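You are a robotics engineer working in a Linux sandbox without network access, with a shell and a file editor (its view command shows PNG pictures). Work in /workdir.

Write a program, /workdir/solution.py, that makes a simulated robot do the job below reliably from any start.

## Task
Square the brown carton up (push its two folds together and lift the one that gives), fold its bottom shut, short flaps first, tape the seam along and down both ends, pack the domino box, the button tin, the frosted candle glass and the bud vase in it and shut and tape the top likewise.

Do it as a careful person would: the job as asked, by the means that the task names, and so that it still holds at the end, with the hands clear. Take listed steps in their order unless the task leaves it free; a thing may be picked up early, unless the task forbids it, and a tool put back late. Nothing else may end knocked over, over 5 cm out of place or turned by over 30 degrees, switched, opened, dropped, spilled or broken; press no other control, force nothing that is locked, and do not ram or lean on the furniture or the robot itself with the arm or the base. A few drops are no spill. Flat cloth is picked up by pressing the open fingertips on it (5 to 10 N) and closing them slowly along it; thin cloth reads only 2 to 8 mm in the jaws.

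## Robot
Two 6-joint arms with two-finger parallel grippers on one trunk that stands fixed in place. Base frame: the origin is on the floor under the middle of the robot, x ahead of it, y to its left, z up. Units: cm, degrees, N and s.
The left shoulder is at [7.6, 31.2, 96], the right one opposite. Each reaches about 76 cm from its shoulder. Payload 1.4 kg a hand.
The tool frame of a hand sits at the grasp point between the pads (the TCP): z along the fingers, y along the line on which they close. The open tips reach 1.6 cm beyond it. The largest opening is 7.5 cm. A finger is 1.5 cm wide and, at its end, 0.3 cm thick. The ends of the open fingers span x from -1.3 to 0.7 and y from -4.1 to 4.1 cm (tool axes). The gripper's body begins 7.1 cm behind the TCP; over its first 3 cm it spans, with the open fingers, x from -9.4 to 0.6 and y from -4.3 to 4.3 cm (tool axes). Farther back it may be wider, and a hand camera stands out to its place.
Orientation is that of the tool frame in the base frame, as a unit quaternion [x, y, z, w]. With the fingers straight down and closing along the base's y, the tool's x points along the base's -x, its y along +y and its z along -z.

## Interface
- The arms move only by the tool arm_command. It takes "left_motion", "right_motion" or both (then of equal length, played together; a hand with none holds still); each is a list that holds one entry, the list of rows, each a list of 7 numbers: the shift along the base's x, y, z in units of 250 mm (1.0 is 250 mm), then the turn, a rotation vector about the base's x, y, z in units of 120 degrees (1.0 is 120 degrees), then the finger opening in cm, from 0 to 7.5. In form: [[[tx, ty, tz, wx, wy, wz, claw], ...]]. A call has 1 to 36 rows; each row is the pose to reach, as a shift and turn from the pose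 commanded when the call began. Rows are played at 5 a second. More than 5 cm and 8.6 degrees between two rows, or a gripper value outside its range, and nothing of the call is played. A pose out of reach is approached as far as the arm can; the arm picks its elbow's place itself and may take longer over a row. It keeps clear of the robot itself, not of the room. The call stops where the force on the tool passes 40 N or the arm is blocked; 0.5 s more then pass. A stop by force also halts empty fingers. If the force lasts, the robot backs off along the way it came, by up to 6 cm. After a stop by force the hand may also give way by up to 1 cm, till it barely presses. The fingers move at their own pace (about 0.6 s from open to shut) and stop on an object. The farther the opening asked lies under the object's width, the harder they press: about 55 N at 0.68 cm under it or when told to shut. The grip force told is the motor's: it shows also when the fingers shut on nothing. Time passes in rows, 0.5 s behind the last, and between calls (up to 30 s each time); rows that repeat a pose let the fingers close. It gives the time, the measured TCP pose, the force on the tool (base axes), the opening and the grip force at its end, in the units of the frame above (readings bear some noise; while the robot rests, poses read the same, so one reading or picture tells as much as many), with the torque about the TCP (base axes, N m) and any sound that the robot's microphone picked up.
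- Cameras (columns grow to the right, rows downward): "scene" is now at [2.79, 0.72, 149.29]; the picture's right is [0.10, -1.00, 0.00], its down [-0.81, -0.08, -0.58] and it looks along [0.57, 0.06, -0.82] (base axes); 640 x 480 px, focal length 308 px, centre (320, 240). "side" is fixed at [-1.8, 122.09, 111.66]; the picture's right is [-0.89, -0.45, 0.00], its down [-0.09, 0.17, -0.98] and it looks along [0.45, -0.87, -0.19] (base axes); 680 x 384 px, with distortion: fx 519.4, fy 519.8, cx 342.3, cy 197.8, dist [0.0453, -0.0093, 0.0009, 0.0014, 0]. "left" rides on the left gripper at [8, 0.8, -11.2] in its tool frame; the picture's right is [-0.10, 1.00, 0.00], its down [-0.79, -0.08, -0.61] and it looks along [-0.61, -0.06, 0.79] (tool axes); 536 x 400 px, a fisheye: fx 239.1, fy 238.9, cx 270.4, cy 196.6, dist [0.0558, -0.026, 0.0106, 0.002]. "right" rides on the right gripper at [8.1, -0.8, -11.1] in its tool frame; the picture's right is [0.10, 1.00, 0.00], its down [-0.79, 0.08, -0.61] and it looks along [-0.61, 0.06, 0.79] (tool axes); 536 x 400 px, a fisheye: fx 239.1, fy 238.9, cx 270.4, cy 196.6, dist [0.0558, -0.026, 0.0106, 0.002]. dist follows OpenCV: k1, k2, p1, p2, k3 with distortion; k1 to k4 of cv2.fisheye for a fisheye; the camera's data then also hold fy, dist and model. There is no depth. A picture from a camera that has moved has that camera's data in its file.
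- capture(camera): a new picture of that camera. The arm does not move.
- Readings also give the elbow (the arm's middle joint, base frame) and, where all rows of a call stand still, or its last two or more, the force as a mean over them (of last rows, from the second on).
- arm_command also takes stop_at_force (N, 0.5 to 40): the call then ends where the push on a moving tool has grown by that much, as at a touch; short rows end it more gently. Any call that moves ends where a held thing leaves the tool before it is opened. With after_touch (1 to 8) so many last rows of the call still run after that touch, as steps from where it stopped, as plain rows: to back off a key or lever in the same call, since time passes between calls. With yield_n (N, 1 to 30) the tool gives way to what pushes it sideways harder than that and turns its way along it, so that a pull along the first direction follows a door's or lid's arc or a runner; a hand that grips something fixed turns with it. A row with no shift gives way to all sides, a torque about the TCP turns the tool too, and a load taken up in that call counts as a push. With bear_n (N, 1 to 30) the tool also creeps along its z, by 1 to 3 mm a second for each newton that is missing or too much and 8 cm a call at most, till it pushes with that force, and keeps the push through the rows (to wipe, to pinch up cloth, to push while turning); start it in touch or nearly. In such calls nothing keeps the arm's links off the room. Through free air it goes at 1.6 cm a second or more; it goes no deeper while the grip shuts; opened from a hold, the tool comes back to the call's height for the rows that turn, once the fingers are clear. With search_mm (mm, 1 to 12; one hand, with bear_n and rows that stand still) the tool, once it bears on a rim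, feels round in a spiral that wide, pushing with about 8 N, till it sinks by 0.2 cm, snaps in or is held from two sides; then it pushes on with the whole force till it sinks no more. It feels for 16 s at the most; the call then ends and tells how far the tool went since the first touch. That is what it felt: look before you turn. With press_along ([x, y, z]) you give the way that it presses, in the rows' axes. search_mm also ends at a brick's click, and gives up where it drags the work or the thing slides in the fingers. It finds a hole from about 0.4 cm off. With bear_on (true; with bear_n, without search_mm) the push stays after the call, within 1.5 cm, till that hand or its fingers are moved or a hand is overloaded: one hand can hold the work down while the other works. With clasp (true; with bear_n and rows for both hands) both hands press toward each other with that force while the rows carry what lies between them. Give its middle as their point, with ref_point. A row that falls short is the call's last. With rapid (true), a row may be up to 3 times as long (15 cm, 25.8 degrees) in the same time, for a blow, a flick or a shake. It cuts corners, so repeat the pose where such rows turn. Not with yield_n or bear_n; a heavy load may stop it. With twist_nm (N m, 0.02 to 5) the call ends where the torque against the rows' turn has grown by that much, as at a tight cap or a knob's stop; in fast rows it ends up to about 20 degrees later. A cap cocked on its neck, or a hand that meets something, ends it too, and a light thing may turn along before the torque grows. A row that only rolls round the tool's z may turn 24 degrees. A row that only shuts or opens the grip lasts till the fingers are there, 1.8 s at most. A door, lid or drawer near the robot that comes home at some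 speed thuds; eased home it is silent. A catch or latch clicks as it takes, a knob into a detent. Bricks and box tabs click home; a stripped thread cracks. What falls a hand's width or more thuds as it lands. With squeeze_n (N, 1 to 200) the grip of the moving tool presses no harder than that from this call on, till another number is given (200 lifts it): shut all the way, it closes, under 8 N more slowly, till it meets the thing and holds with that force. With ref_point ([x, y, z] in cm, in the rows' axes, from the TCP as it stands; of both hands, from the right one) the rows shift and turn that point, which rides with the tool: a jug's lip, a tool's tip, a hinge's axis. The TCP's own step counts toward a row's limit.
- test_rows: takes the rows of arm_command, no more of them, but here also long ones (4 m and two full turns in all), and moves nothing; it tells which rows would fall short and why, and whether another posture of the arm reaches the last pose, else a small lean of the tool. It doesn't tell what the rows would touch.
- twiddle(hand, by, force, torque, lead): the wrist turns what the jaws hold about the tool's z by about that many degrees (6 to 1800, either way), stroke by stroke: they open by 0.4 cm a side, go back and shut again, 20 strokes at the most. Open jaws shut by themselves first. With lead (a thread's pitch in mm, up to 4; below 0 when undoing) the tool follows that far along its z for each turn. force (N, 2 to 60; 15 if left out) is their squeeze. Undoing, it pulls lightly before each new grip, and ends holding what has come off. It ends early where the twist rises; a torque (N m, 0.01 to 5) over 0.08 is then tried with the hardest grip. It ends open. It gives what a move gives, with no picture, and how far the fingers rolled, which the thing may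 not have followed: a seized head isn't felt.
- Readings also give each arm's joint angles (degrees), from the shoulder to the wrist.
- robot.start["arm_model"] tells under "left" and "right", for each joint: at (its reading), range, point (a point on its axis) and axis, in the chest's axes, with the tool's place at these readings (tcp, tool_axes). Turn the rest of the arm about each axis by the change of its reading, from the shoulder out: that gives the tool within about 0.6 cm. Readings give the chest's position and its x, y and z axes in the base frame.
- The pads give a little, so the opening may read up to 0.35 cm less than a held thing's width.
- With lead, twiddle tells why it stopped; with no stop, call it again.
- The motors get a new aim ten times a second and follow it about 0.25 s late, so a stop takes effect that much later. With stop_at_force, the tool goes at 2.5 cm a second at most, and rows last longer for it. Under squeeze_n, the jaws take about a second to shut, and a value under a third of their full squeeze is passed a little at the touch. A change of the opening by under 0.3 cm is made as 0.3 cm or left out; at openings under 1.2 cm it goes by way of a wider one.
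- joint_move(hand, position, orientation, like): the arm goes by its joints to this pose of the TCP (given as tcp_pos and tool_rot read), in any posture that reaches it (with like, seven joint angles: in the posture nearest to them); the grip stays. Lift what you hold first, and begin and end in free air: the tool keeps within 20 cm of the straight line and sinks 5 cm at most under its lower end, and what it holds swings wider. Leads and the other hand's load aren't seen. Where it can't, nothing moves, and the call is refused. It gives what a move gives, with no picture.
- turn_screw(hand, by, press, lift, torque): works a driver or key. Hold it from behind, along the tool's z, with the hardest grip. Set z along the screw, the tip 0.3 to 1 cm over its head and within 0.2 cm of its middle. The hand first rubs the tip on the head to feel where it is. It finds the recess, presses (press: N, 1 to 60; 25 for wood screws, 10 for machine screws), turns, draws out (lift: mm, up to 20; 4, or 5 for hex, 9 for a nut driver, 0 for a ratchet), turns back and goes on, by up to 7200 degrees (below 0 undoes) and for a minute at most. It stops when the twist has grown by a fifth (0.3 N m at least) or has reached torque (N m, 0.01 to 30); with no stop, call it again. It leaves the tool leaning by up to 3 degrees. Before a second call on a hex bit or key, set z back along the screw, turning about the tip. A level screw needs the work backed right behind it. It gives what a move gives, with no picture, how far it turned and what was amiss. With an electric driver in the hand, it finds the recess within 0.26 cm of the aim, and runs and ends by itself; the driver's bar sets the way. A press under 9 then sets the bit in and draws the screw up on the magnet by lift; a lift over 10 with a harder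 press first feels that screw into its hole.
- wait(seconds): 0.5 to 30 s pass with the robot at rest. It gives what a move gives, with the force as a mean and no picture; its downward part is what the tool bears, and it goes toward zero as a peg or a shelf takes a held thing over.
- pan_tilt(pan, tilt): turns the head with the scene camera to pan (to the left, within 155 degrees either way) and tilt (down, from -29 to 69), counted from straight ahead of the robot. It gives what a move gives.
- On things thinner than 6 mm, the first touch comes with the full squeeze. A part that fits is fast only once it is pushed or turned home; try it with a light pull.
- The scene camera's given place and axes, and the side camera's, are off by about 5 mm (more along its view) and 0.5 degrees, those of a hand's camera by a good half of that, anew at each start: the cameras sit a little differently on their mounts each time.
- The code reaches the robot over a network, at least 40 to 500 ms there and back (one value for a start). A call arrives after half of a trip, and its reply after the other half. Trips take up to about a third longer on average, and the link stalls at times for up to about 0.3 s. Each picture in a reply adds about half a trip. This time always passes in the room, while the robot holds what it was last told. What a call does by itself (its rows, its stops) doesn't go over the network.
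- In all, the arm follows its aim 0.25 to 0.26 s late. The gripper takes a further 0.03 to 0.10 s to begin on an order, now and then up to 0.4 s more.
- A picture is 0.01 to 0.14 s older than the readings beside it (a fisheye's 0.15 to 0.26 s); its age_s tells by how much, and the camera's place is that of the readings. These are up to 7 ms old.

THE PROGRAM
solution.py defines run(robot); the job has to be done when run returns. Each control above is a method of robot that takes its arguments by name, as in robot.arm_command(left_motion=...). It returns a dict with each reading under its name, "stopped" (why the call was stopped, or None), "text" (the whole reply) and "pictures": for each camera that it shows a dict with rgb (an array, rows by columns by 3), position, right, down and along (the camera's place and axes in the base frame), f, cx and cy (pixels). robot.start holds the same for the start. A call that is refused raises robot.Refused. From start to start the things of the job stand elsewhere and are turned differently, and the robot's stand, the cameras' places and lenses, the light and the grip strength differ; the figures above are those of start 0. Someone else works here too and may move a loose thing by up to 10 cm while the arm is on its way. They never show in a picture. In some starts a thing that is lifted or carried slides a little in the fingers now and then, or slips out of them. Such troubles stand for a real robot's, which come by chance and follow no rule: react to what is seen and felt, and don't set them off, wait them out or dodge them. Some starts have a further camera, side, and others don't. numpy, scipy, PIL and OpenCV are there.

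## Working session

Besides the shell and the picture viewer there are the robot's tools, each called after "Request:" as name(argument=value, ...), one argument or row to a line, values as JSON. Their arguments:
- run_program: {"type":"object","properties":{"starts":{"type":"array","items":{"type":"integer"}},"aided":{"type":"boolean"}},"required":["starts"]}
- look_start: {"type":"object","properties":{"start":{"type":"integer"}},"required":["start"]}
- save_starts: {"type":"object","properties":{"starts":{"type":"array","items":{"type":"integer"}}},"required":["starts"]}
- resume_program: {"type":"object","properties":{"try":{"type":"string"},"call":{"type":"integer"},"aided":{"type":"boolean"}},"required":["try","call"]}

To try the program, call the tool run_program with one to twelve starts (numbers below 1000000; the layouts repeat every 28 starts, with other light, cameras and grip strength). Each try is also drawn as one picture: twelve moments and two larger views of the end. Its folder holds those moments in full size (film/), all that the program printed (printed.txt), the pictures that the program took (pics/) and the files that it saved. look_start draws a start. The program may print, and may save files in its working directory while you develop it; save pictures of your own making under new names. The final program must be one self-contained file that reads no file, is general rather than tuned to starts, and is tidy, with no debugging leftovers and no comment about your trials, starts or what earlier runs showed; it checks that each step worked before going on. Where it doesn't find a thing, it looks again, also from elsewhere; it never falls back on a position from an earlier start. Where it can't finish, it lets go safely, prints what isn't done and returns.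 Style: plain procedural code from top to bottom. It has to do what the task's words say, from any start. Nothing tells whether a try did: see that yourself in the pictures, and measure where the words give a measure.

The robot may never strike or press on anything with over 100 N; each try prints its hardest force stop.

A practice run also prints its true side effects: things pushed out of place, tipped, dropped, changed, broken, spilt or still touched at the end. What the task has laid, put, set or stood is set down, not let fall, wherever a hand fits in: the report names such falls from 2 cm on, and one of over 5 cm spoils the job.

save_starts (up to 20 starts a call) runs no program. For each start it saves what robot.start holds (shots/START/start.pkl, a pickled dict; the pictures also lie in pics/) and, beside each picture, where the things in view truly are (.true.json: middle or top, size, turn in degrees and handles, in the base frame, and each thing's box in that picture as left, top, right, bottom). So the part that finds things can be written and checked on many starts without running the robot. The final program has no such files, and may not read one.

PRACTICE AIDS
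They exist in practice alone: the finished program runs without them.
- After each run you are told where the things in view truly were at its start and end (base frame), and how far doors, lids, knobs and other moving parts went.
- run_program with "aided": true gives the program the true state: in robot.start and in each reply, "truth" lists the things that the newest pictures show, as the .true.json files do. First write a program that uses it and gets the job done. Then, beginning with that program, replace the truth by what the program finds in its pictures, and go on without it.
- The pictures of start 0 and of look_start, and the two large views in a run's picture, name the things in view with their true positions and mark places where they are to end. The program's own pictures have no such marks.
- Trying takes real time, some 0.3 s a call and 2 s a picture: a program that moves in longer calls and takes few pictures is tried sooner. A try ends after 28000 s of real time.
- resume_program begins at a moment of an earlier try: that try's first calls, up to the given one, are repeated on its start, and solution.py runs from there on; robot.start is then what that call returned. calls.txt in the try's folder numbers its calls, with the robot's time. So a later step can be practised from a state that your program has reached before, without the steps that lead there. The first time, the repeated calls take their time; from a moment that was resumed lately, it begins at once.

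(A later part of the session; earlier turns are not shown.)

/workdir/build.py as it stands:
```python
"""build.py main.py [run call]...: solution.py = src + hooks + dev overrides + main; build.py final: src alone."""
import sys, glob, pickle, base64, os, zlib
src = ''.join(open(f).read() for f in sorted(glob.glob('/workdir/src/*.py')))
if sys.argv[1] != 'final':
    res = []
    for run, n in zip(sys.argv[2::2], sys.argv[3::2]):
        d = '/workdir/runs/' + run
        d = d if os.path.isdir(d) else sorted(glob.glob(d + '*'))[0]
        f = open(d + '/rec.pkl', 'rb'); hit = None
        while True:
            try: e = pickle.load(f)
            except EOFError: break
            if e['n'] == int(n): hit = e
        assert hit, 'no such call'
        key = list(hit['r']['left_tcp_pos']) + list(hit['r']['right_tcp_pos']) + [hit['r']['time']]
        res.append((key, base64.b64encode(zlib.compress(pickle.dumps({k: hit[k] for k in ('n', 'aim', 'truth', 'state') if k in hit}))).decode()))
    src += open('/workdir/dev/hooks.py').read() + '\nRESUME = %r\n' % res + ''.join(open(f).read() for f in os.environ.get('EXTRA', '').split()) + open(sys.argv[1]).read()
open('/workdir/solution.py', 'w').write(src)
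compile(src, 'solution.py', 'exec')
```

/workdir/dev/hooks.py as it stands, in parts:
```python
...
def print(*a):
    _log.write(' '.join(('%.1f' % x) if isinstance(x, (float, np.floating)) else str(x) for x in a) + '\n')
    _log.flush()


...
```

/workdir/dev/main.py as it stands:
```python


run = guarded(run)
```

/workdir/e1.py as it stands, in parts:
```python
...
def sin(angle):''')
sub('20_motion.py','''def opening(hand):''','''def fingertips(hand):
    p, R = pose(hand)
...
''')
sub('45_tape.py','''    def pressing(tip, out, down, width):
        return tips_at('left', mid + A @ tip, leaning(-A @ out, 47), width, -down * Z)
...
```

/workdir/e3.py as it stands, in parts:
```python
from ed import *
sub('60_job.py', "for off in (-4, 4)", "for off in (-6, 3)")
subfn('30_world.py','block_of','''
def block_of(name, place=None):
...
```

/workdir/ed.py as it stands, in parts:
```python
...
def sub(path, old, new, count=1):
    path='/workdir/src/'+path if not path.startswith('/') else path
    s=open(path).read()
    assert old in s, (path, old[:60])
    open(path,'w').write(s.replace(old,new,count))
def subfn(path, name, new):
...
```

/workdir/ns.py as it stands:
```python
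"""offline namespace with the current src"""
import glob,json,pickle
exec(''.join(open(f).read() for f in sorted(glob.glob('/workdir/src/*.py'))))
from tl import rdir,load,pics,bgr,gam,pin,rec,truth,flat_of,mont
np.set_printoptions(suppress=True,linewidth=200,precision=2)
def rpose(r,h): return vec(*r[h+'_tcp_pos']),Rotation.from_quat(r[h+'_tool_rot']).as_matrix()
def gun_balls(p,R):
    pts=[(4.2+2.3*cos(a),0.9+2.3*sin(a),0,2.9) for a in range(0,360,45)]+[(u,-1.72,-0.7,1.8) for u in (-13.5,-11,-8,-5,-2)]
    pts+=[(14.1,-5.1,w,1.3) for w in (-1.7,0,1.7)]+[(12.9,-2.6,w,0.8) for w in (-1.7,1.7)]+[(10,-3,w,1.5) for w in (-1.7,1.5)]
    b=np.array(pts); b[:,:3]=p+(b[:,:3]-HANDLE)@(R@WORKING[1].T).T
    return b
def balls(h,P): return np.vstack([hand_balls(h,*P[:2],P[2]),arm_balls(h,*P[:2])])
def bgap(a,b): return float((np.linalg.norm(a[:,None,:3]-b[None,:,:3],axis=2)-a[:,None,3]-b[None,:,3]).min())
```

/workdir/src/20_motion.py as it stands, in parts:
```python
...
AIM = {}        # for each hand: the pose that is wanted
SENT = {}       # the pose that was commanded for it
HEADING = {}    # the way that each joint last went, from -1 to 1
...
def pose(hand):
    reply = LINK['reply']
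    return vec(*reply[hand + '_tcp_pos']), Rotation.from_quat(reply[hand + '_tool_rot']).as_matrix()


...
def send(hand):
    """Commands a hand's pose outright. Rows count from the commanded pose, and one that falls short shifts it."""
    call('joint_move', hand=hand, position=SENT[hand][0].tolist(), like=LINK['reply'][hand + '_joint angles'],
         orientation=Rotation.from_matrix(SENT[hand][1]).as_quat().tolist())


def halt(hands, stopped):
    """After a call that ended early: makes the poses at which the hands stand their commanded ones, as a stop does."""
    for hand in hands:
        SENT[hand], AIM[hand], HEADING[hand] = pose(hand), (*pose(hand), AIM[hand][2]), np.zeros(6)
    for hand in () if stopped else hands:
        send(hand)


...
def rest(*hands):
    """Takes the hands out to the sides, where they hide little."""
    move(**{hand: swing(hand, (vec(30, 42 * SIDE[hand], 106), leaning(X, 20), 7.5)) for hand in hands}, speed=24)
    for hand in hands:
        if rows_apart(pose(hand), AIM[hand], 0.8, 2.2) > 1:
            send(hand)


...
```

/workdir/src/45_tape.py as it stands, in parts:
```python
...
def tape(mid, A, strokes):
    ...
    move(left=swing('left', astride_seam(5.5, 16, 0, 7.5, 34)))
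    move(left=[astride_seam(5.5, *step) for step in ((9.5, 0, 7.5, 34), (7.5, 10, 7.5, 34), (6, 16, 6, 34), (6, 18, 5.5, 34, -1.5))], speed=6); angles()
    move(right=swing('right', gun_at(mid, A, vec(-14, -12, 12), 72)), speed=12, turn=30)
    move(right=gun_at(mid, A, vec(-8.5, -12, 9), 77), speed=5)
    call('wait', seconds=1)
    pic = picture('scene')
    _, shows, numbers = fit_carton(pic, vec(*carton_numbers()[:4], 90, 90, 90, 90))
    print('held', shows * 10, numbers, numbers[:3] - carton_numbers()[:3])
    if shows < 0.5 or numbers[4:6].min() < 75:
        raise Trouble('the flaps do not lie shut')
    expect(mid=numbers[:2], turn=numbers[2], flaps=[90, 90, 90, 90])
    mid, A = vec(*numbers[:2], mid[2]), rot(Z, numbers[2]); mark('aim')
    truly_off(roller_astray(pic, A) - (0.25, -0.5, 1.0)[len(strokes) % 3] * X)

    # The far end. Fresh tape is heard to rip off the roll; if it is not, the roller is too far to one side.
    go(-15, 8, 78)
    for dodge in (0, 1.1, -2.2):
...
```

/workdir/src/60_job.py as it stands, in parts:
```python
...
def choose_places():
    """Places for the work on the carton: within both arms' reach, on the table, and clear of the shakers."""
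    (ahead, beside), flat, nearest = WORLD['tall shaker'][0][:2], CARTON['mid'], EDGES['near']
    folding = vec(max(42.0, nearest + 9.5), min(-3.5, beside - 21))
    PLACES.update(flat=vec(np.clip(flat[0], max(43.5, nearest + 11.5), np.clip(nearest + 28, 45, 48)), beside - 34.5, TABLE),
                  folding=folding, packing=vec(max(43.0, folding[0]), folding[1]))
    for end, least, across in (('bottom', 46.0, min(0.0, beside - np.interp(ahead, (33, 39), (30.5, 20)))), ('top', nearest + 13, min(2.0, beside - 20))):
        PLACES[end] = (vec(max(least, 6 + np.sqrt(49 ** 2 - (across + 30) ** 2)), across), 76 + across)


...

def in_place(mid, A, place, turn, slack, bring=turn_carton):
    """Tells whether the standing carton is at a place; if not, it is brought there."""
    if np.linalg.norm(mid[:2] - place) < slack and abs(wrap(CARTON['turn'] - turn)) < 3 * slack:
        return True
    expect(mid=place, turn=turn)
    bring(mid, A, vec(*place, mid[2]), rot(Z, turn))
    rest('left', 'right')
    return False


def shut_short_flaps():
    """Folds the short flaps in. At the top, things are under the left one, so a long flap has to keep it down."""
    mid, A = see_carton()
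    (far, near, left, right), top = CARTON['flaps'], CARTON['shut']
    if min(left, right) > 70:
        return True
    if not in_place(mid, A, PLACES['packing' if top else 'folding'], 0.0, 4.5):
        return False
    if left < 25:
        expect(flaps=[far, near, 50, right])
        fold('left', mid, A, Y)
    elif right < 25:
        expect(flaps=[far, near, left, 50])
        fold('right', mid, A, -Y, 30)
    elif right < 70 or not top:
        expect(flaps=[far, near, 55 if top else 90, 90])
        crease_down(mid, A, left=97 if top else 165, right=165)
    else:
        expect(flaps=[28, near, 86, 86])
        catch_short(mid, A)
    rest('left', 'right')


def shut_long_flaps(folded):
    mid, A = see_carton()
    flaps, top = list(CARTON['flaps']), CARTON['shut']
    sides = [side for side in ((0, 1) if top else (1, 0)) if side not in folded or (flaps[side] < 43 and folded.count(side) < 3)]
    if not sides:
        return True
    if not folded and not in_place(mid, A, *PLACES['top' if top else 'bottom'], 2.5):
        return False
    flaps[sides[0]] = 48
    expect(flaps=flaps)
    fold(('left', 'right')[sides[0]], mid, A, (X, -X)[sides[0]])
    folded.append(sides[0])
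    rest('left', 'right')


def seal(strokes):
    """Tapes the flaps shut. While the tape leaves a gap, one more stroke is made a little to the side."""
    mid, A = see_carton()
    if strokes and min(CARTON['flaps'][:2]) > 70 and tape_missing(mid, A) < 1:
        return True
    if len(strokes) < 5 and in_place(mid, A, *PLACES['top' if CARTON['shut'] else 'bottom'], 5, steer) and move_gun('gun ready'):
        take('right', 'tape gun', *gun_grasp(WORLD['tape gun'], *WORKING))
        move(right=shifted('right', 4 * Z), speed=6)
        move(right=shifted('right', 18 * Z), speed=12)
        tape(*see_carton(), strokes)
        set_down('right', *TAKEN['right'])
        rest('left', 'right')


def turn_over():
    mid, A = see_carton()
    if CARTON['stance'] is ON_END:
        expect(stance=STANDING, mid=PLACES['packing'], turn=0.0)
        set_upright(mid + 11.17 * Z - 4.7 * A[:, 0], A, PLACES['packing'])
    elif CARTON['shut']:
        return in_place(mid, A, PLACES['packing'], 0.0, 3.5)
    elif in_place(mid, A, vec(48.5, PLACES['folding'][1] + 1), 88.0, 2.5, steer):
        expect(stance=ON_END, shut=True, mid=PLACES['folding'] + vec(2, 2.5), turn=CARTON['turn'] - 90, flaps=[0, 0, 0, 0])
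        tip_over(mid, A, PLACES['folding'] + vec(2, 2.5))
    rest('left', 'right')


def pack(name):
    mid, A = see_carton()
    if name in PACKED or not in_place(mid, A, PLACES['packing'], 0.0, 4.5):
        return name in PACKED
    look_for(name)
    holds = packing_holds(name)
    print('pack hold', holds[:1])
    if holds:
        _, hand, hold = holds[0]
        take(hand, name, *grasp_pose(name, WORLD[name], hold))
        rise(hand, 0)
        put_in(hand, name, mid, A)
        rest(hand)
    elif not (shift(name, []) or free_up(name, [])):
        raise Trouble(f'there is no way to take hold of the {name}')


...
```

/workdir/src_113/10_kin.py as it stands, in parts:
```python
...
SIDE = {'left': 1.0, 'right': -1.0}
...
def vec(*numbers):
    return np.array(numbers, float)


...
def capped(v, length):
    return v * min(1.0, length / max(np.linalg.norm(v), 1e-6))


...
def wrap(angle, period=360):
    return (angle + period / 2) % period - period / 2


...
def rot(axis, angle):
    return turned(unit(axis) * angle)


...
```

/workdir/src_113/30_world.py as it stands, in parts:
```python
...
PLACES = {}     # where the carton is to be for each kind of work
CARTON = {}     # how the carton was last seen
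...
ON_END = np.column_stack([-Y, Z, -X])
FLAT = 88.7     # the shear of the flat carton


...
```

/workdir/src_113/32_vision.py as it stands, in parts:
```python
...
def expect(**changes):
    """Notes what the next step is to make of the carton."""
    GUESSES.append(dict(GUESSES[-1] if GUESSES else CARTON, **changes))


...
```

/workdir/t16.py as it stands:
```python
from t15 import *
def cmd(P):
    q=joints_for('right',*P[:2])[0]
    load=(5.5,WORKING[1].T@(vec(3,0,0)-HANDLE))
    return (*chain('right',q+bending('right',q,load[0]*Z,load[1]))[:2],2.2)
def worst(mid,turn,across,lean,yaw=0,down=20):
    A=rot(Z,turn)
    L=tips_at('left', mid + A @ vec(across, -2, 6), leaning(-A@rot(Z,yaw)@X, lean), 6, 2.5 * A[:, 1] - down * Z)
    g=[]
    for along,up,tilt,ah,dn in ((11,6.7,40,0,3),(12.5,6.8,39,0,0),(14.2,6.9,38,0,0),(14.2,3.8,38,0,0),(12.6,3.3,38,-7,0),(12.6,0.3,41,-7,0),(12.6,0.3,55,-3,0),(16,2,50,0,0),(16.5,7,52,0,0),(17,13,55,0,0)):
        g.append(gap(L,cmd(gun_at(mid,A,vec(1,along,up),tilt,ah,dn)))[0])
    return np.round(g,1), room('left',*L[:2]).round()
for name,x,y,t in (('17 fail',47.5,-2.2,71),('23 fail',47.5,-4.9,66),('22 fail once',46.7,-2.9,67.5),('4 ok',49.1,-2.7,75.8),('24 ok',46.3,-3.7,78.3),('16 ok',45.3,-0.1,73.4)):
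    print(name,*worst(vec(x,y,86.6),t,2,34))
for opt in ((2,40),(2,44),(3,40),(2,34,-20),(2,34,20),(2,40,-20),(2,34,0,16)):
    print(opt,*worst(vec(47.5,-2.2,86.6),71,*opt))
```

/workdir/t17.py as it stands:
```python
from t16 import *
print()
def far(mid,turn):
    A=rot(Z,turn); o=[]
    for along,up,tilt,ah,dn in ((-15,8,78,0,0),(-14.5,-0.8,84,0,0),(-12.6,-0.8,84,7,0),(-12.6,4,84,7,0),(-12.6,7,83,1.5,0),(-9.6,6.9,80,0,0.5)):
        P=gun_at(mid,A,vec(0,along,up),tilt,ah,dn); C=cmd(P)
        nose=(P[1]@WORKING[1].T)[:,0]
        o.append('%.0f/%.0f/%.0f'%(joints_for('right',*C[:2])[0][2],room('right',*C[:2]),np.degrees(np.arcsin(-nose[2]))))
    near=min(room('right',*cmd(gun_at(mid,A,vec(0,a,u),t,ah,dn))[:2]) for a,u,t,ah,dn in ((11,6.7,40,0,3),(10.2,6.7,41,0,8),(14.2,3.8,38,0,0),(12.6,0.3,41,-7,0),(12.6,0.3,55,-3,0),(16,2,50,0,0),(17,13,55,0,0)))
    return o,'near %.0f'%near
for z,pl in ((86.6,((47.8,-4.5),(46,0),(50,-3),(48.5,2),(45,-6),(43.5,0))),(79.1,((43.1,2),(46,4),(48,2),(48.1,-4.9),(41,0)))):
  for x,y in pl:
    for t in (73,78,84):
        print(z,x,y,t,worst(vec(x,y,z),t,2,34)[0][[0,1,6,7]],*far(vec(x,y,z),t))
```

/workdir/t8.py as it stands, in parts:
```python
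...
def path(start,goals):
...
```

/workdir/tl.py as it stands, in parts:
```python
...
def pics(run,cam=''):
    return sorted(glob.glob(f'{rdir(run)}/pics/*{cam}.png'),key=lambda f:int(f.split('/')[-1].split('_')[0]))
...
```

```bash
cd /workdir && grep -n "MARK 21" runs/118_start22/log.txt | head -3; awk '/^#60[0-9] /||/^#61[0-9] /||/^#62[0-9] /{f=1} /^#630 /{exit} f' runs/118_start22/log.txt | cut -c1-260; ls runs/118_start22/pics | tail -30 | grep png | tr '\n' ' '; ls runs/118_start22/film
```

```text
1167:MARK 21 seal  597 t=1120
1194:MARK 21 seal  612 t=1155
1214:MARK 21 seal  624 t=1169
#600 t=1128 | R [ 33.7 -45.9  82.8] e[-0.2  0.1  0. ] r[-0.  2. -0.] F[ 2.  1. -1.] g7.49  
#601 capture right
hand sees tape gun 7.3 [ 1.2 -1.6  0. ] 2.2 [ 0.9 -1.8 -0. ]
#602 t=1130 | R [ 34.3 -47.   75.9] e[-0.2  0.  -0. ] r[-1.  1.  0.] F[ 1.  1. -0.] g7.49  
#603 t=1131 | R [ 34.5 -47.2  75.9] e[ 0.  -0.2 -0. ] r[-1.  0.  1.] F[0. 1. 1.] g2.20  
width tape gun 22.0
    red tape gun c=[38.5, -43.6, 76.9] y=27.0 t=0
#604 t=1133 | R [ 34.7 -47.3  80. ] e[ 0.3 -0.2  0.2] r[-1.  0.  1.] F[ 1.  0. -1.] g2.17  
#605 t=1135 | R [ 34.6 -47.3  98.3] e[ 0.2 -0.3  0.4] r[-1. -0.  1.] F[ 1.  1. -2.] g2.17  
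#606 capture scene
    see 4770/0.94 (1) [42.9  4.1 79.1] turn 75.0 shear -2.0 flaps [50.0, 46.0, 87.0, 91.0] ERR [ 0.   0.5 -0.1] -2.9 max 0.8
     wall 88.3 bot - - - - top - 45 - 88 [43.   3.5 79.2] 76.8
#607 t=1138 | L [36.8  5.8 96.6] e[-0.2 -0.2  0.3] r[ 0.  0. -0.] F[ 1. -1. -1.] g7.49  
#608 t=1142 | L [35.8  6.7 85.6] e[ 4.4 -3.9  4.8] r[ -9. -11.   0.] F[  2.  -1. -18.] g5.53  
     wall 88.3 bot 90 90 90 - top 90 87 90 90 [43.   3.5 79.2] 76.8
#609 t=1145 | R [ 40.  -42.6 101.7] e[ -8.4 -31.4  -8.9] r[-84. -99.  98.] F[ 66.  68. -44.] g0.00 stopped in row 5 (right hand): the held thing left the tool; the commanded pose is now the 
IN seal:1664 tape:1239
Trouble: stopped in row 5 (right hand): the held thing left the tool; the commanded pose is now the measured one
#610 t=1149 | L [ 39.2   3.1 109.7] e[ 4.4 -4.2  5.7] r[-10. -11.  -0.] F[-4.  4. -6.] g7.49 | R [ 39.1 -42.9 104.1] e[ 0.1 -0.   0.1] r[-1. -0.  0.] F[-0.  0.  0.] g2.20  
#611 t=1154 | L [ 34.4  37.8 111.9] e[ 4.4 -4.2  5.9] r[ -1. -15.  -0.] F[  4.   6. -21.] g7.49 | R [ 29.8 -41.9 106. ] e[-0.2  0.1 -0. ] r[ 1.  0. -1.] F[ 0. -0. -0.] g7.46  
#612 joint_move 
MARK 21 seal  612 t=1155
#613 capture scene
    see 4714/0.94 (1) [43.7  3.4 79.1] turn 75.4 shear -2.0 flaps [52.0, 50.0, 88.0, 91.0] ERR [ 0.   0.4 -0.2] -2.7 max 0.8
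     wall 88.3 bot - - - - top - 48 - 88 [43.7  3.  79.2] 77.1
#614 capture scene
    look tall [0.2, 0.4] -3; short [0.3, 0.4] -4; gun UNSEEN ?
#615 t=1157 | L [ 22.9  42.1 108.6] e[-0.1  0.1  0.6] r[ 1. -1.  1.] F[ 1. -0. -5.] g7.49 | R [ 22.9 -42.2 108.5] e[-0.1 -0.2  0.5] r[-2. -1. -2.] F[ 1.  0. -4.] g7.46  
#616 pan_tilt 
#617 capture scene
    look tall [-0.1, 0.3] -2; short [0.1, 0.3] -1; gun UNSEEN ?
#618 pan_tilt 
#619 t=1161 | L [ 23.   42.  108.4] e[ 0.  -0.   0.4] r[ 1. -1. -0.] F[ 1.  0. -3.] g7.49 | R [ 23.  -42.  108.3] e[-0.   0.   0.3] r[-1. -1. -0.] F[ 0. -0. -2.] g7.46  
#620 pan_tilt 
#621 capture scene
    look tall [0.6, 0.5] -4; short [0.7, 0.5] -2; gun UNSEEN ?
#622 pan_tilt 
IN seal:1660
Trouble: not found: tape gun
#623 t=1168 | L [ 22.   41.9 104.1] e[-0.  -0.   0.1] r[-0.  0. -0.] F[ 0.  0. -1.] g7.49 | R [ 21.8 -42.  104.1] e[-0.2 -0.   0.1] r[0. 0. 0.] F[ 0. -0. -1.] g7.46  
#624 t=1169 | L [ 30.  42. 106.] e[-0.  -0.  -0.1] r[-0.  0. -1.] F[-0.  0.  0.] g7.49 | R [ 30.  -42.  105.8] e[-0.   0.  -0.2] r[ 0. -0.  1.] F[-0. -0.  1.] g7.46  
MARK 21 seal  624 t=1169
#625 capture scene
    see 4751/0.94 (1) [43.6  3.4 79.1] turn 75.0 shear -2.0 flaps [52.0, 51.0, 88.0, 91.0] ERR [-0.   0.4 -0.2] -3.1 max 0.8
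     wall 88.3 bot - - - - top - 48 - 88 [43.7  3.  79.2] 77.1
#626 capture scene
    look tall [0.2, 0.3] -5; short [0.3, 0.4] -3; gun UNSEEN ?
#627 t=1171 | L [ 22.9  42.2 108.3] e[-0.1  0.2  0.3] r[ 1. -0.  2.] F[ 1. -0. -3.] g7.49 | R [ 22.7 -42.1 108.2] e[-0.3 -0.1  0.2] r[-1. -1. -1.] F[ 1.  1. -2.] g7.46  
#628 pan_tilt 
#629 capture scene
    look tall [-0.1, 0.3] -2; short [0.1, 0.3] 0; gun UNSEEN ?
786_scene.png 789_scene.png 793_scene.png 797_scene.png 800_scene.png 804_scene.png 808_scene.png 811_scene.png 815_scene.png 819_scene.png 822_scene.png 826_scene.png 830_scene.png 833_scene.png 837_scene.png 00_0s.png
01_766s.png
02_1155s.png
03_1196s.png
04_1237s.png
05_1254s.png
06_1281s.png
07_1315s.png
08_1332s.png
09_1346s.png
10_1365s.png
11_1379s.png
```

View /workdir/runs/118_start22/film.png

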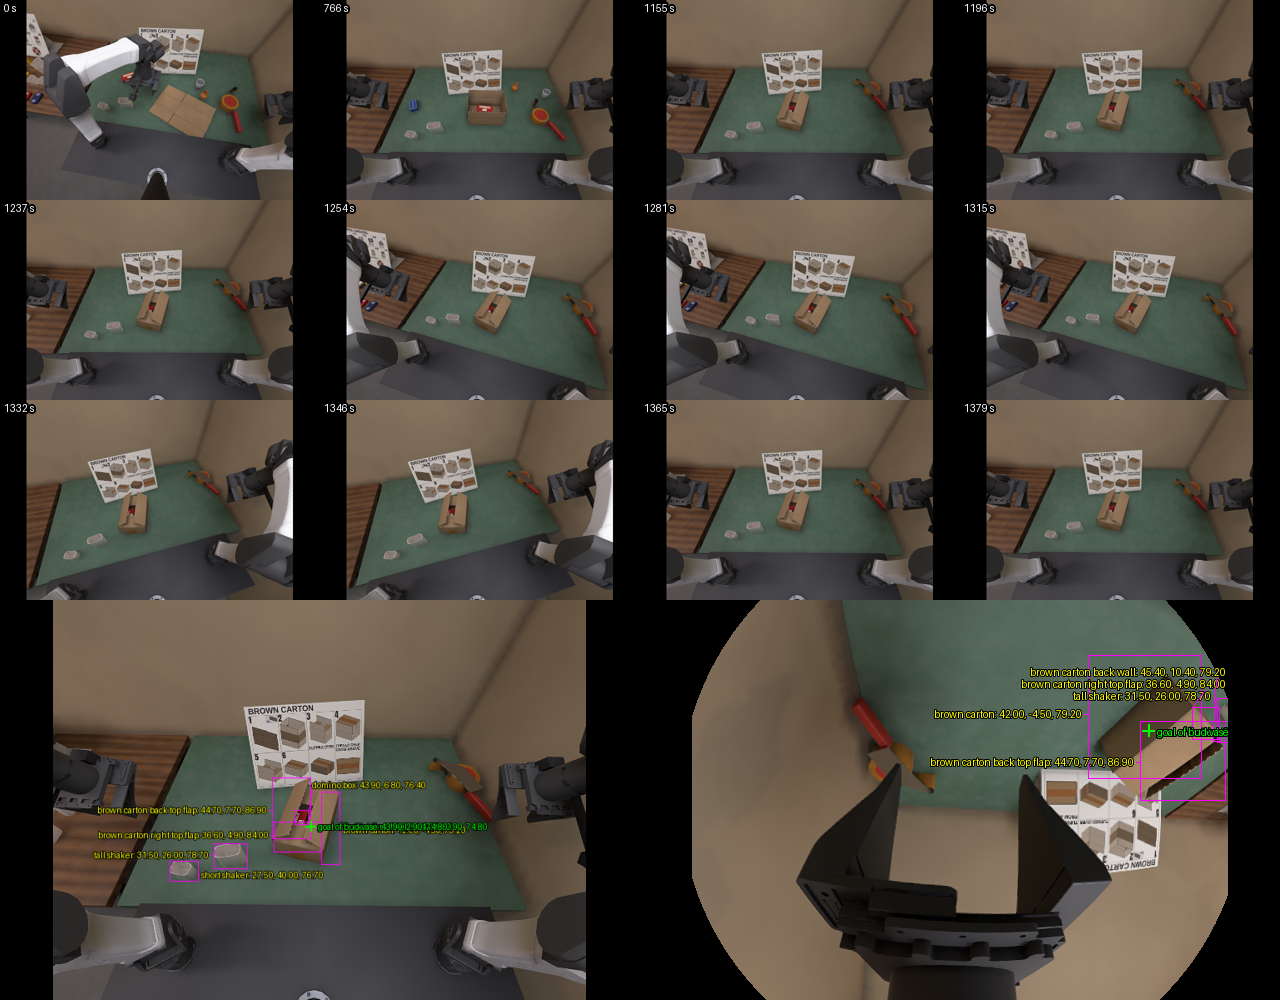

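```bash
cd /workdir && cat > t18.py <<'EOF'
from ev import *
a=cv2.imread('runs/118_start22/film/05_1254s.png'); print(a.shape)
fs=pics('118_start22','scene')
import json
out=[]
for n in ('614','617','621'):
    f=[x for x in fs if os.path.basename(x).startswith(n)]
    print(f)
for f in fs[-4:-1]:
    im=cv2.imread(f); out.append(cv2.resize(gam(im[150:340,430:640],0.7),None,fx=3,fy=3,interpolation=cv2.INTER_CUBIC))
cv2.imwrite('v/a.png',np.hstack(out))
for e in rec('118_start22'):
    if e['n'] in (605,609,610,614,617,621,700,838):
        print(e['n'],'red tape gun' in e['fresh'], e['truth'].get('red tape gun'))
EOF
./py t18.py
```

```text
(400, 640, 3)Traceback (most recent call last):
  File "/workdir/t18.py", line 7, in <module>
    f=[x for x in fs if os.path.basename(x).startswith(n)]
                        ^^
NameError: name 'os' is not defined. Did you mean: 'ns'? Or did you forget to import 'os'?
```

View /workdir/v/a.png

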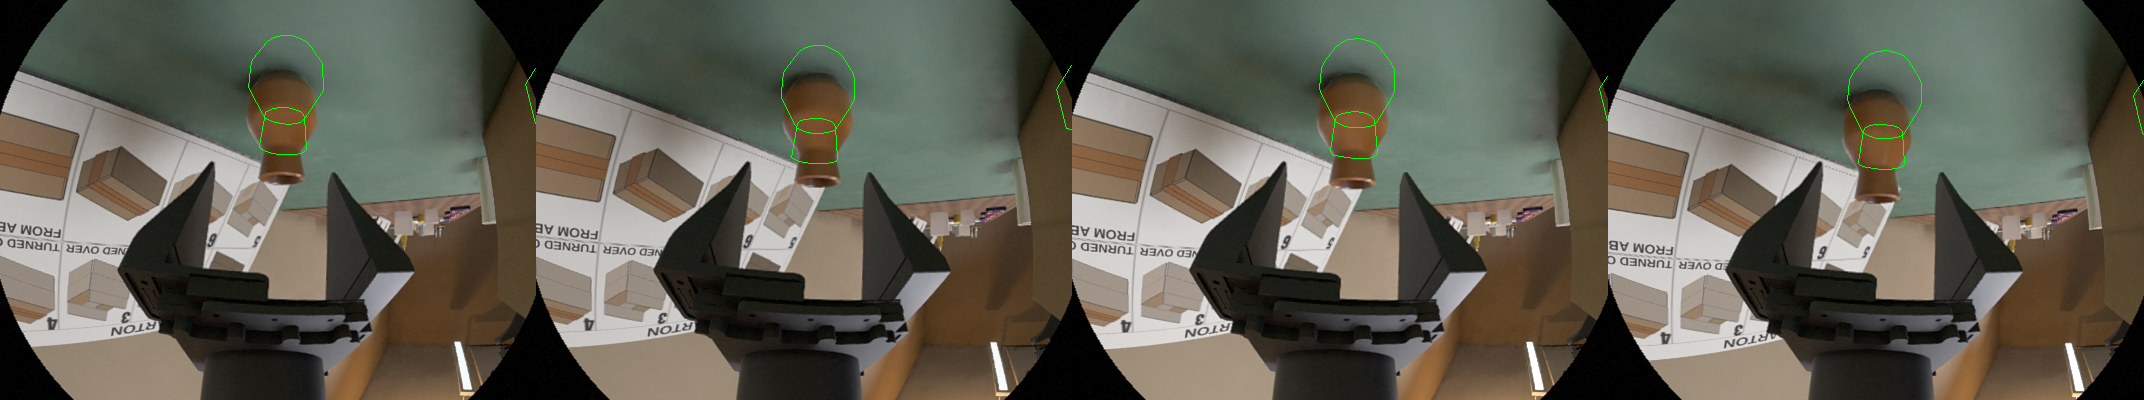

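```bash
cd /workdir && sed -i '/for n in (.614/,+2d' t18.py && ./py t18.py; for r in runs/1[01][0-9]_*; do n=$(grep -c "left the tool" $r/log.txt); [ "$n" != 0 ] && echo $r $(grep -A1 "^#.*held thing\|^#.*stopped in row.*hand" $r/log.txt | grep "^IN" | tr '\n' ';'); done 2>/dev/null
```

```text
(400, 640, 3)
605 True {'name': 'red tape gun', 'centre': [38.5, -43.7, 99.1], 'size': [30.7, 12.5, 5.8], 'yaw': 27.0, 'tilt': 2, 'foot_top_z': [95.8, 102.4], 'handles': [[31.0, -49.5, 99.2]]}
609 False {'name': 'red tape gun', 'centre': [38.2, -43.5, 99.1], 'size': [30.7, 12.5, 5.8], 'yaw': 27.0, 'tilt': 1, 'foot_top_z': [95.8, 102.4], 'handles': [[30.6, -49.2, 99.3]]}
610 False {'name': 'red tape gun', 'centre': [38.2, -43.5, 99.1], 'size': [30.7, 12.5, 5.8], 'yaw': 27.0, 'tilt': 1, 'foot_top_z': [95.8, 102.4], 'handles': [[30.6, -49.2, 99.3]]}
614 False {'name': 'red tape gun', 'centre': [38.2, -43.5, 99.1], 'size': [30.7, 12.5, 5.8], 'yaw': 27.0, 'tilt': 1, 'foot_top_z': [95.8, 102.4], 'handles': [[30.6, -49.2, 99.3]]}
617 False {'name': 'red tape gun', 'centre': [38.2, -43.5, 99.1], 'size': [30.7, 12.5, 5.8], 'yaw': 27.0, 'tilt': 1, 'foot_top_z': [95.8, 102.4], 'handles': [[30.6, -49.2, 99.3]]}
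621 False {'name': 'red tape gun', 'centre': [38.2, -43.5, 99.1], 'size': [30.7, 12.5, 5.8], 'yaw': 27.0, 'tilt': 1, 'foot_top_z': [95.8, 102.4], 'handles': [[30.6, -49.2, 99.3]]}
700 False {'name': 'red tape gun', 'centre': [38.2, -43.5, 99.1], 'size': [30.7, 12.5, 5.8], 'yaw': 27.0, 'tilt': 1, 'foot_top_z': [95.8, 102.4], 'handles': [[30.6, -49.2, 99.3]]}
runs/100_start3
runs/100_start5
runs/102_start5 IN make_room:1443 <genexpr>:1443 shift:1294 set_down:768;IN seal:1545 take:748;IN move_gun:1432 release:763 grip:282;
runs/105_start40 IN make_room:1488 <genexpr>:1488 shift:1334 rise:732;IN make_room:1488 <genexpr>:1488 shift:1334 rise:732;
runs/105_start5 IN make_room:1488 <genexpr>:1488 shift:1334 rise:731;
runs/107_start31 IN seal:1625;
runs/109_start10 IN seal:1638;IN seal:1639;
runs/112_start10 IN make_room:1543 <genexpr>:1543 shift:1388 rise:755;
runs/112_start2 IN prepare:1561 shift:1388 rise:756;
runs/112_start9 IN prepare:1561 shift:1389 set_down:808;IN open_carton:1586 fold_first:1008;IN open_carton:1586 fold_first:1008;IN open_carton:1586 fold_first:1008;IN open_carton:1586 fold_first:1008;IN open_carton:1586 fold_first:1008;IN open_carton:1586 fold_first:1008;IN open_carton:1586 fold_first:1008;IN open_carton:1586 fold_first:1008;IN open_carton:1586 fold_first:1008;IN open_carton:1586 fold_first:1008;IN open_carton:1586 fold_first:1008;
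runs/113_start13 IN turn_over:1671 tip_over:1123 go:1114;
runs/118_start22 IN pack:1693 put_in:1474;IN seal:1664 tape:1239;
```

View /workdir/v/a.png

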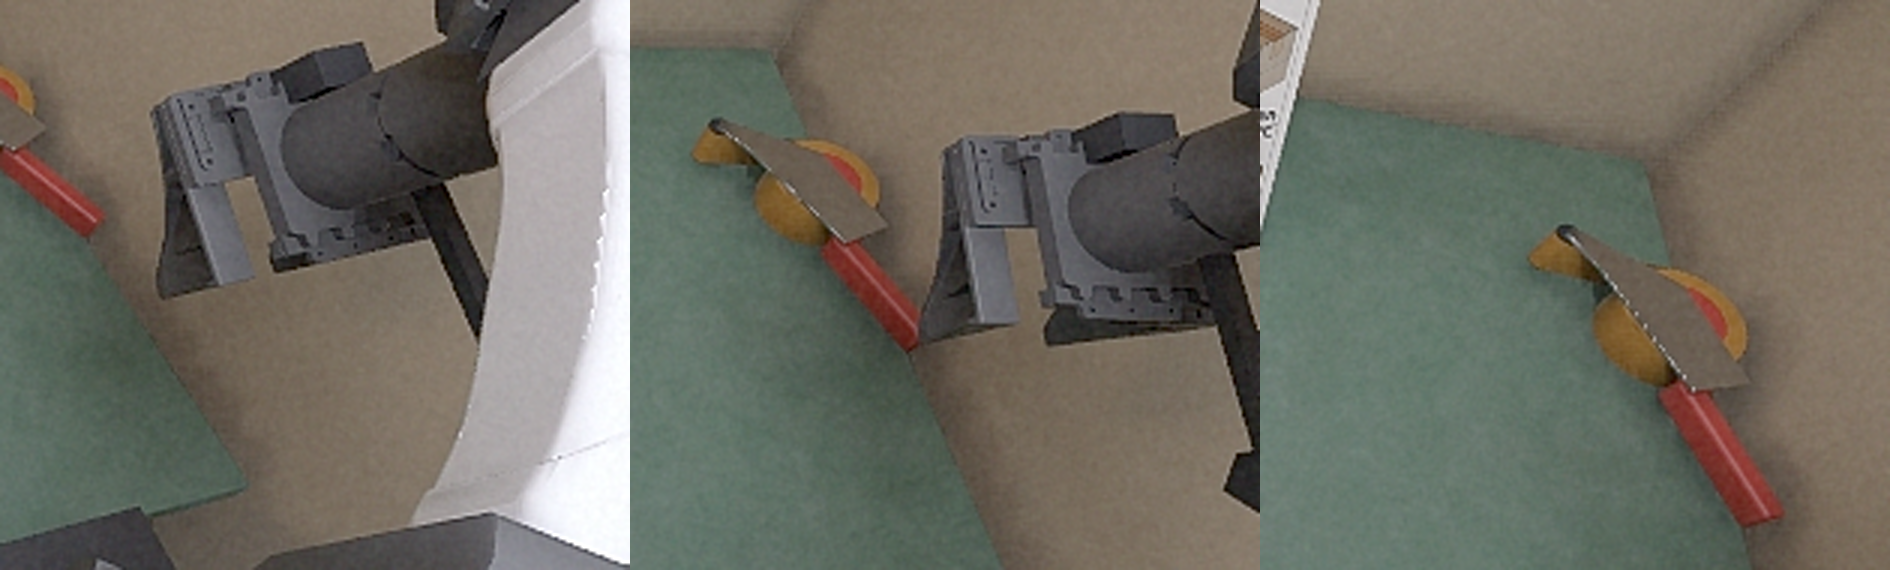

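```bash
cd /workdir && awk '/MARK 18/{f=1} /MARK 19/{exit} f' runs/118_start4/log.txt | cut -c1-210 | head -70; echo; awk '/MARK 16/{f=1} /MARK 17/{exit} f' runs/118_start22/log.txt | grep -v '^#' | cut -c1-180 | head -70
```

```text
MARK 18 pack frosted candle glass 398 t=740
#399 capture scene
    see 5410/0.99 (1) [44.6 -4.7 79.1] turn -0.2 shear -2.0 flaps [3.0, 2.0, -1.0, 1.0] ERR [ 0.5 -0.3 -0.1] 1.0 max 0.9
     wall 87.6 bot - - - - top -0 - -2 -0
#400 capture scene
    look glass [0.5, 0.1]; tall [0.0, 0.2] -2; short [-0.2, 0.2] 0; gun [0.4, 0.0] 2
pack hold [(2.4, 'right', (-10, 45, 0.0, 0, 0))]
#401 t=746 | R [ 61.6 -28.7  82.8] e[-0.3  0.1 -0.6] r[-0.  1.  0.] F[-1.  0.  1.] g7.49  
#402 capture right
hand sees frosted candle glass 7.3 [1.2 0.  0. ] 0.0 [0.3 0.1 0.5]
#403 t=747 | R [ 62.  -28.6  78.9] e[-0.1  0.2  0. ] r[ 0. -0.  0.] F[ 0. -0. -0.] g7.49  
#404 t=750 | R [ 62.2 -28.6  79. ] e[0.1 0.1 0.1] r[-0. -1. -0.] F[-0.  0. -0.] g5.12  
width frosted candle glass 51.2
    frosted candle glass c=[61.5, -28.7, 77.2] y=133.0 t=0
#405 t=751 | R [ 62.4 -28.5  81.8] e[ 0.3  0.2 -0.1] r[ 0. -0. -0.] F[-1.  0.  1.] g5.12  
#406 t=753 | R [ 62.8 -28.6 102. ] e[0.7 0.1 1. ] r[ 0. -3. -0.] F[-1.  0. -1.] g5.12  
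#407 t=757 | R [43.1  1.2 97.4] e[-0.3 -0.1 -0.7] r[-1.  1. -0.] F[ 0. -1.  2.] g5.12  
     wall 87.6 bot 90 90 - 90 top -0 1 -2 -0 [44.1 -4.3 79.2] 0.0
    frosted candle glass c=[43.0, -0.1, 95.7] y=-127.0 t=15
#408 t=760 | R [41.9  3.  83.9] e[-0.1  0.1  0.2] r[ 0. -0.  1.] F[ 0. -0. -0.] g5.12  
     wall 87.6 bot 90 90 90 90 top -0 1 - -0 [44.1 -4.3 79.2] 0.0
    frosted candle glass c=[41.8, 1.6, 82.4] y=-127.0 t=14
#409 t=762 | R [43.7  4.8 82.5] e[1.7 1.9 3.5] r[ 5. -4.  1.] F[-1.  1. -6.] g5.12  
     wall 87.6 bot 90 90 90 90 top -0 1 - -0 [44.1 -4.3 79.2] 0.0
    frosted candle glass c=[43.8, 2.9, 81.1] y=-124.0 t=12
IN 
Trouble: the frosted candle glass does not go down to the bottom of the carton
#410 t=766 | L [ 28.9  42.1 104. ] e[ 0.1  0.2 -0. ] r[0. 0. 1.] F[ 0. -0.  0.] g7.46 | R [ 44.3   3.  101.7] e[0.3 0.1 0.7] r[ 1. -2.  0.] F[-1.  0. -1.] g5.12  
#411 t=771 | R [ 61.7 -29.   87.3] e[-0.4 -0.2 -0.6] r[-0.  1. -0.] F[0. 0. 1.] g5.12  
#412 t=772 | R [ 61.9 -28.9  82.8] e[-0.2 -0.2 -0.2] r[ 0.  0. -0.] F[0. 0. 0.] g5.12  
#413 t=774 | R [ 62.4 -28.9  79.3] e[ 0.3 -0.2  0.6] r[ 0. -1. -0.] F[ 1.  0. -1.] g5.12  
#414 t=775 | R [ 62.4 -28.9  79.4] e[ 0.3 -0.2  0.4] r[ 0. -1. -0.] F[-1.  0. -0.] g5.12  
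#415 t=776 | R [ 62.2 -28.9  79.2] e[ 0.2 -0.2  0.2] r[ 0. -1. -1.] F[-0.  0. -0.] g7.49  
#416 t=777 | R [ 62.2 -28.9  82.2] e[ 0.1 -0.2  0.2] r[ 0. -0. -0.] F[-0.  0. -0.] g7.49  
#417 t=780 | R [ 62.7 -28.9 101.5] e[ 0.6 -0.1  0.5] r[ 0. -2. -1.] F[-2.  0. -0.] g7.49  
#418 t=782 | L [ 29.7  42.1 105.9] e[-0.3  0.1 -0.1] r[-0.  1.  1.] F[ 0. -0.  0.] g7.46 | R [ 30.1 -41.8 106.2] e[0.1 0.2 0.2] r[-0. -0. -1.] F[ 0. -0. -2.] g7.49  
MARK 18 pack frosted candle glass 418 t=782
#419 capture scene
    see 5418/0.99 (1) [44.6 -4.7 79.1] turn -0.4 shear -2.0 flaps [3.0, 2.0, -1.0, 1.0] ERR [ 0.5 -0.2 -0.1] 0.8 max 0.9
     wall 87.6 bot - - - - top -0 - -2 -0
#420 capture scene
    look glass [0.4, 0.1]; tall [0.0, 0.2] -2; short [-0.2, 0.2] 0; gun [0.4, 0.0] 2
pack hold [(2.4, 'right', (-10, 45, 0.0, 0, 0))]
#421 t=787 | R [ 60.  -28.1  83. ] e[-0.6  0.2 -0.5] r[0. 1. 0.] F[ 1. -0. -0.] g7.49  
#422 capture right
hand sees frosted candle glass 7.1 [1.3 0.1 0. ] 0.0 [0.3 0.2 0.5]
#423 t=789 | R [ 60.6 -28.1  78.8] e[-0.2  0.1 -0.1] r[ 0.  0. -0.] F[ 0. -0. -0.] g7.49  
#424 t=791 | R [ 60.8 -28.1  78.9] e[-0.   0.1 -0. ] r[ 0. -1. -0.] F[-1.  0.  0.] g5.12  
width frosted candle glass 51.2
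    frosted candle glass c=[60.2, -28.2, 77.2] y=133.0 t=0
#425 t=792 | R [ 61.1 -28.1  82.2] e[0.3 0.  0.3] r[-0. -1. -0.] F[-1.  0.  0.] g5.12  
#426 t=794 | R [ 61.4 -28.1 101.5] e[0.6 0.1 0.5] r[ 0. -2. -0.] F[-1.  0. -0.] g5.12  
#427 t=798 | R [43.5  1.1 97.8] e[ 0.  -0.2 -0.3] r[-0.  0.  0.] F[0. 0. 0.] g5.12  
     wall 87.6 bot 90 90 - 90 top -0 1 -2 -0 [44.1 -4.3 79.2] 0.0
    frosted candle glass c=[43.3, -0.1, 96.3] y=-127.0 t=14
#428 t=801 | R [41.9  3.2 83.8] e[-0.1  0.2  0. ] r[ 0. -0.  0.] F[ 0. -1.  0.] g5.12  
     wall 87.6 bot 90 90 90 90 top -0 1 - -0 [44.1 -4.3 79.2] 0.0
    frosted candle glass c=[41.9, 1.8, 82.4] y=-127.0 t=13
#429 t=803 | R [42.   3.5 79.8] e[-0.   0.5  0.7] r[ 1.  0. -0.] F[ 0. -0. -1.] g5.12  
     wall 87.6 bot 90 90 90 90 top -0 1 - -0 [44.1 -4.9 79.2] 1.1
    frosted candle glass c=[41.9, 2.1, 78.4] y=-127.0 t=14
#430 t=804 | R [41.9  3.5 79.8] e[-0.   0.5  0.4] r[ 1.  0. -0.] F[ 0. -1. -0.] g5.12  
#431 t=805 | R [42.   3.5 79.8] e[-0.   0.5  0.4] r[ 1.  0. -0.] F[ 0. -1. -0.] g6.01  
#432 t=809 | R [43.5  1.4 97.9] e[-0.   0.  -0.2] r[ 0. -0.  0.] F[-0. -1.  0.] g6.01  
     wall 87.6 bot 90 90 - 90 top -0 1 -2 -0 [44.1 -4.9 79.2] 1.1
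    frosted candle glass c=[41.1, 2.2, 77.9] y=-127.0 t=0
#433 t=812 | R [ 29.7 -41.6 106. ] e[-0.3  0.4  0. ] r[0. 0. 0.] F[ 0. -0. -0.] g7.49  
MARK 18 pack frosted candle glass 433 t=812
#434 capture scene
    see 5376/0.99 (1) [44.6 -5.4 79.1] turn 0.8 shear -2.0 flaps [3.0, 2.0, -2.0, 1.0] ERR [ 0.6 -0.4 -0.1] 1.2 max 1.3

MARK 16 pack button tin 409 t=766
    see 6100/0.98 (1) [43.6 -4.5 79.1] turn 0.2 shear -2.0 flaps [6.0, 0.0, 3.0, 2.0] ERR [-0.   0.3 -0.2] 0.7 max 0.6
     wall 88.2 bot - - - - top -1 - -1 1
    look tin [0.2, 0.3] 5; vase [-1.1, 0.8]; glass [-1.6, 1.6]; tall [0.2, 0.4] -4; short [0.4, 0.5] -0; gun [-0.7, 1.5] -1
pack hold [(np.float64(1.7315915356480385), 'left', (0, 20, 3.2, 0, 0))]
hand sees button tin 6.3 [ 0.5 -0.4  0. ] -1.5 [ 0.4 -0.4  0.2]
width button tin 51.8
    button tin c=[49.5, 46.9, 75.7] y=-155.0 t=0
IN pack:1693 put_in:1474
Trouble: stopped in row 12 (left hand): the held thing left the tool; the commanded pose is now the measured one
MARK 16 pack button tin 420 t=788
    see 6104/0.98 (1) [43.6 -4.6 79.1] turn -0.4 shear -2.0 flaps [6.0, 1.0, 2.0, 3.0] ERR [-0.1  0.3 -0.2] 0.1 max 0.6
     wall 88.2 bot - - - - top -1 - -1 1
    look tin [0.0, 0.3] -0; vase [-1.1, 0.8]; glass [-1.6, 1.6]; tall [0.2, 0.4] -3; short [0.4, 0.5] -2; gun [-0.7, 1.5] -1
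pack hold [(np.float64(1.7315915356480385), 'left', (0, 20, 3.2, 0, 0))]
hand sees button tin 5.8 [ 0.7 -0.5  0. ] 6.0 [ 0.4 -0.4  0.4]
width button tin 52.1
    button tin c=[49.3, 25.6, 75.7] y=159.0 t=0
     wall 88.2 bot 90 90 90 - top -1 1 -1 1 [43.6 -4.7 79.2] 0.7
    button tin c=[41.8, -6.5, 93.8] y=87.0 t=21
     wall 88.2 bot 90 90 90 90 top -1 1 -6 1 [43.6 -4.7 79.2] 0.7
    button tin c=[41.8, -6.5, 81.9] y=88.0 t=7
     wall 88.2 bot 90 90 90 90 top -1 1 -9 - [43.6 -5.1 79.2] 0.0
    button tin c=[41.6, -6.8, 80.0] y=87.0 t=5
IN 
Trouble: the button tin does not go down to the bottom of the carton
MARK 16 pack button tin 440 t=828
    see 6121/0.99 (1) [43.7 -5.4 79.1] turn -1.5 shear -2.0 flaps [6.0, 1.0, 2.0, 3.0] ERR [-0.   0.2 -0.2] 0.5 max 0.5
     wall 88.2 bot - - - - top -1 - -2 1
    look tin [0.1, 0.2] 2; vase [-1.1, 0.8]; glass [-1.6, 1.6]; tall [0.2, 0.4] -3; short [0.4, 0.5] -0; gun [-0.7, 1.5] -1
pack hold [(np.float64(1.7315915356480385), 'left', (0, 20, 3.2, 0, 0))]
hand sees button tin 5.9 [ 0.6 -0.3  0. ] 1.5 [ 0.4 -0.2  0.3]
width button tin 51.8
    button tin c=[49.4, 26.2, 75.7] y=157.0 t=0
     wall 88.2 bot 90 90 90 - top -1 1 -2 1 [43.7 -5.5 79.2] -0.7
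    button tin c=[41.8, -7.0, 92.6] y=86.0 t=22
     wall 88.2 bot 90 90 90 90 top -1 1 -2 1 [43.7 -5.5 79.2] -0.7
    button tin c=[41.8, -6.5, 82.2] y=87.0 t=7
     wall 88.2 bot 90 90 90 90 top -1 1 -6 - [43.9 -6.3 79.2] -3.0
    button tin c=[42.1, -7.6, 80.0] y=85.0 t=3
IN 
Trouble: the button tin does not go down to the bottom of the carton
MARK 16 pack button tin 460 t=869
    see 6146/0.99 (1) [43.9 -6.6 79.1] turn -3.6 shear -2.0 flaps [7.0, 0.0, 2.0, 3.0] ERR [ 0.1  0.2 -0.2] -0.0 max 0.5
     wall 88.2 bot - - 90 - top -1 - -2 -
    look tin [0.0, 0.2] -4; vase [-1.1, 0.8]; glass [-1.6, 1.6]; tall [0.2, 0.4] -3; short [0.4, 0.5] -2; gun [-0.7, 1.5] -1
pack hold [(np.float64(1.7315915356480385), 'left', (180, 20, 3.2, 0, 0))]
hand sees button tin 5.8 [ 0.7 -0.4  0. ] 6.8 [ 0.4 -0.3  0.4]
width button tin 52.5
    button tin c=[49.4, 26.3, 75.7] y=156.0 t=0
     wall 88.2 bot 90 90 90 - top -1 1 -2 1 [44.  -6.7 79.2] -3.0
    button tin c=[41.8, -8.5, 92.3] y=89.0 t=25
     wall 88.2 bot 90 90 90 90 top -1 1 -2 - [44.  -6.7 79.2] -3.0
    button tin c=[40.4, -7.2, 79.9] y=89.0 t=10
     wall 88.2 bot 90 90 90 90 top -1 1 -2 - [44.  -6.8 79.2] -2.6
    button tin c=[40.6, -6.9, 76.9] y=90.0 t=9
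     wall 88.2 bot 90 90 90 - top -1 1 -2 1 [43.5 -6.8 79.2] -3.4
    button tin c=[40.4, -6.7, 76.4] y=90.0 t=0
MARK 16 pack button tin 475 t=899
    see 6093/0.98 (1) [43.6 -6.8 79.1] turn -4.1 shear -2.0 flaps [6.0, 0.0, 2.0, 3.0] ERR [ 0.   0.1 -0.2] -0.2 max 0.5
     wall 88.2 bot - - 90 - top -1 1 -2 1
```

```bash
cd /workdir && cp -r src src_118 && cat > e_tmp.py <<'EOF'
from ed import *
subfn('60_job.py','in_place','''def in_place(mid, A, place, turn, slack, bring=turn_carton):
    """Tells whether the standing carton is at a place, within so many cm and degrees. If not, it is brought there.

    A flap and the arm give before the carton slides, so a short pull on a flap aims beyond the place."""
    off, askew = place - mid[:2], wrap(turn - CARTON['turn'])
    if np.linalg.norm(off) < slack[0] and abs(askew) < slack[1]:
        return True
    expect(mid=place, turn=turn)
    beyond = bring is turn_carton and abs(askew) < 25
    bring(mid, A, vec(*(place + beyond * capped(off, 1.8)), mid[2]), rot(Z, turn + beyond * np.clip(askew / 2, -3, 3)))
    rest('left', 'right')
    return False
''')
sub('60_job.py',"PLACES['packing' if top else 'folding'], 0.0, 4.5)","PLACES['packing' if top else 'folding'], 0.0, (4.5, 13))")
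sub('60_job.py',"*PLACES['top' if top else 'bottom'], 2.5)","PLACES['top' if top else 'bottom'], TAPING, (3, 8))")
sub('60_job.py',"*PLACES['top' if CARTON['shut'] else 'bottom'], 5, steer)","PLACES['top' if CARTON['shut'] else 'bottom'], TAPING, (3.5, 5), steer)")
sub('60_job.py',"PLACES['packing'], 0.0, 3.5)","PLACES['packing'], 0.0, (3.5, 10))")
sub('60_job.py',"88.0, 2.5, steer)","88.0, (2.5, 7.5), steer)")
sub('60_job.py',"PLACES['packing'], 0.0, 4.5)","PLACES['packing'], 0.0, (4.5, 13))")
sub('60_job.py',"PLACES[end] = (vec(max(least, 6 + np.sqrt(49 ** 2 - (across + 30) ** 2)), across), 76 + across)","PLACES[end] = vec(max(least, 6 + np.sqrt(49 ** 2 - (across + 30) ** 2)), across)")
sub('30_world.py',"FLAT = 88.7     # the shear of the flat carton","FLAT = 88.7     # the shear of the flat carton\nTAPING = 79.0   # the carton's turn for taping, at which the gun's arm reaches both ends and passes the other arm")
sub('45_tape.py',"if shows < 0.5 or numbers[4:6].min() < 75:","if shows < 0.5 or (numbers[4:6].min() < 75 and not strokes):")
subfn('20_motion.py','halt','''def halt(hands, stopped):
    """After a call that ended early: makes the poses at which the hands stand their commanded ones, as a stop does."""
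    for hand in SIDE if stopped else hands:
        SENT[hand], AIM[hand], HEADING[hand] = pose(hand), (*pose(hand), AIM[hand][2]), np.zeros(6)
        if not stopped:
            send(hand)
''')
EOF
python e_tmp.py && ./py dryjob.py 1 3 4 17 7 19 20 2 0 2>&1 | cut -c1-330
```

```text
1 (0, 0) ok 7s se:domi se:bud  se:fros drag se:butt | 
3 (0, 0) ok 6s se:domi se:bud  se:fros drag | 
4 (0, 0) ok 7s se:butt se:bud  se:fros drag se:domi | 
17 (0, 0) ok 5s se:bud  se:fros drag | 
7 (15, -10) ok 17s se:domi se:fros drag draw:butt se:bud  se:butt | carton/take@783 -0.6, carton/shift@761 -0.1
19 (15, -10) ok 4s drag se:butt | dev/put_in@1475 -21.0
20 (15, -10) ok 4s se:butt drag se:fros | tall shak/take@788 1.3, button ti/take@788 1.1, dev/put_in@1475 -21.0
2 (15, 0) ok 5s drag se:domi se:butt se:fros | tall shak/square_up@879 1.3
0 (15, -5) ok 4s se:bud  se:fros drag se:butt | 
```

```bash
cd /workdir
python build.py dev/main.py
```

```text
(no output)
```

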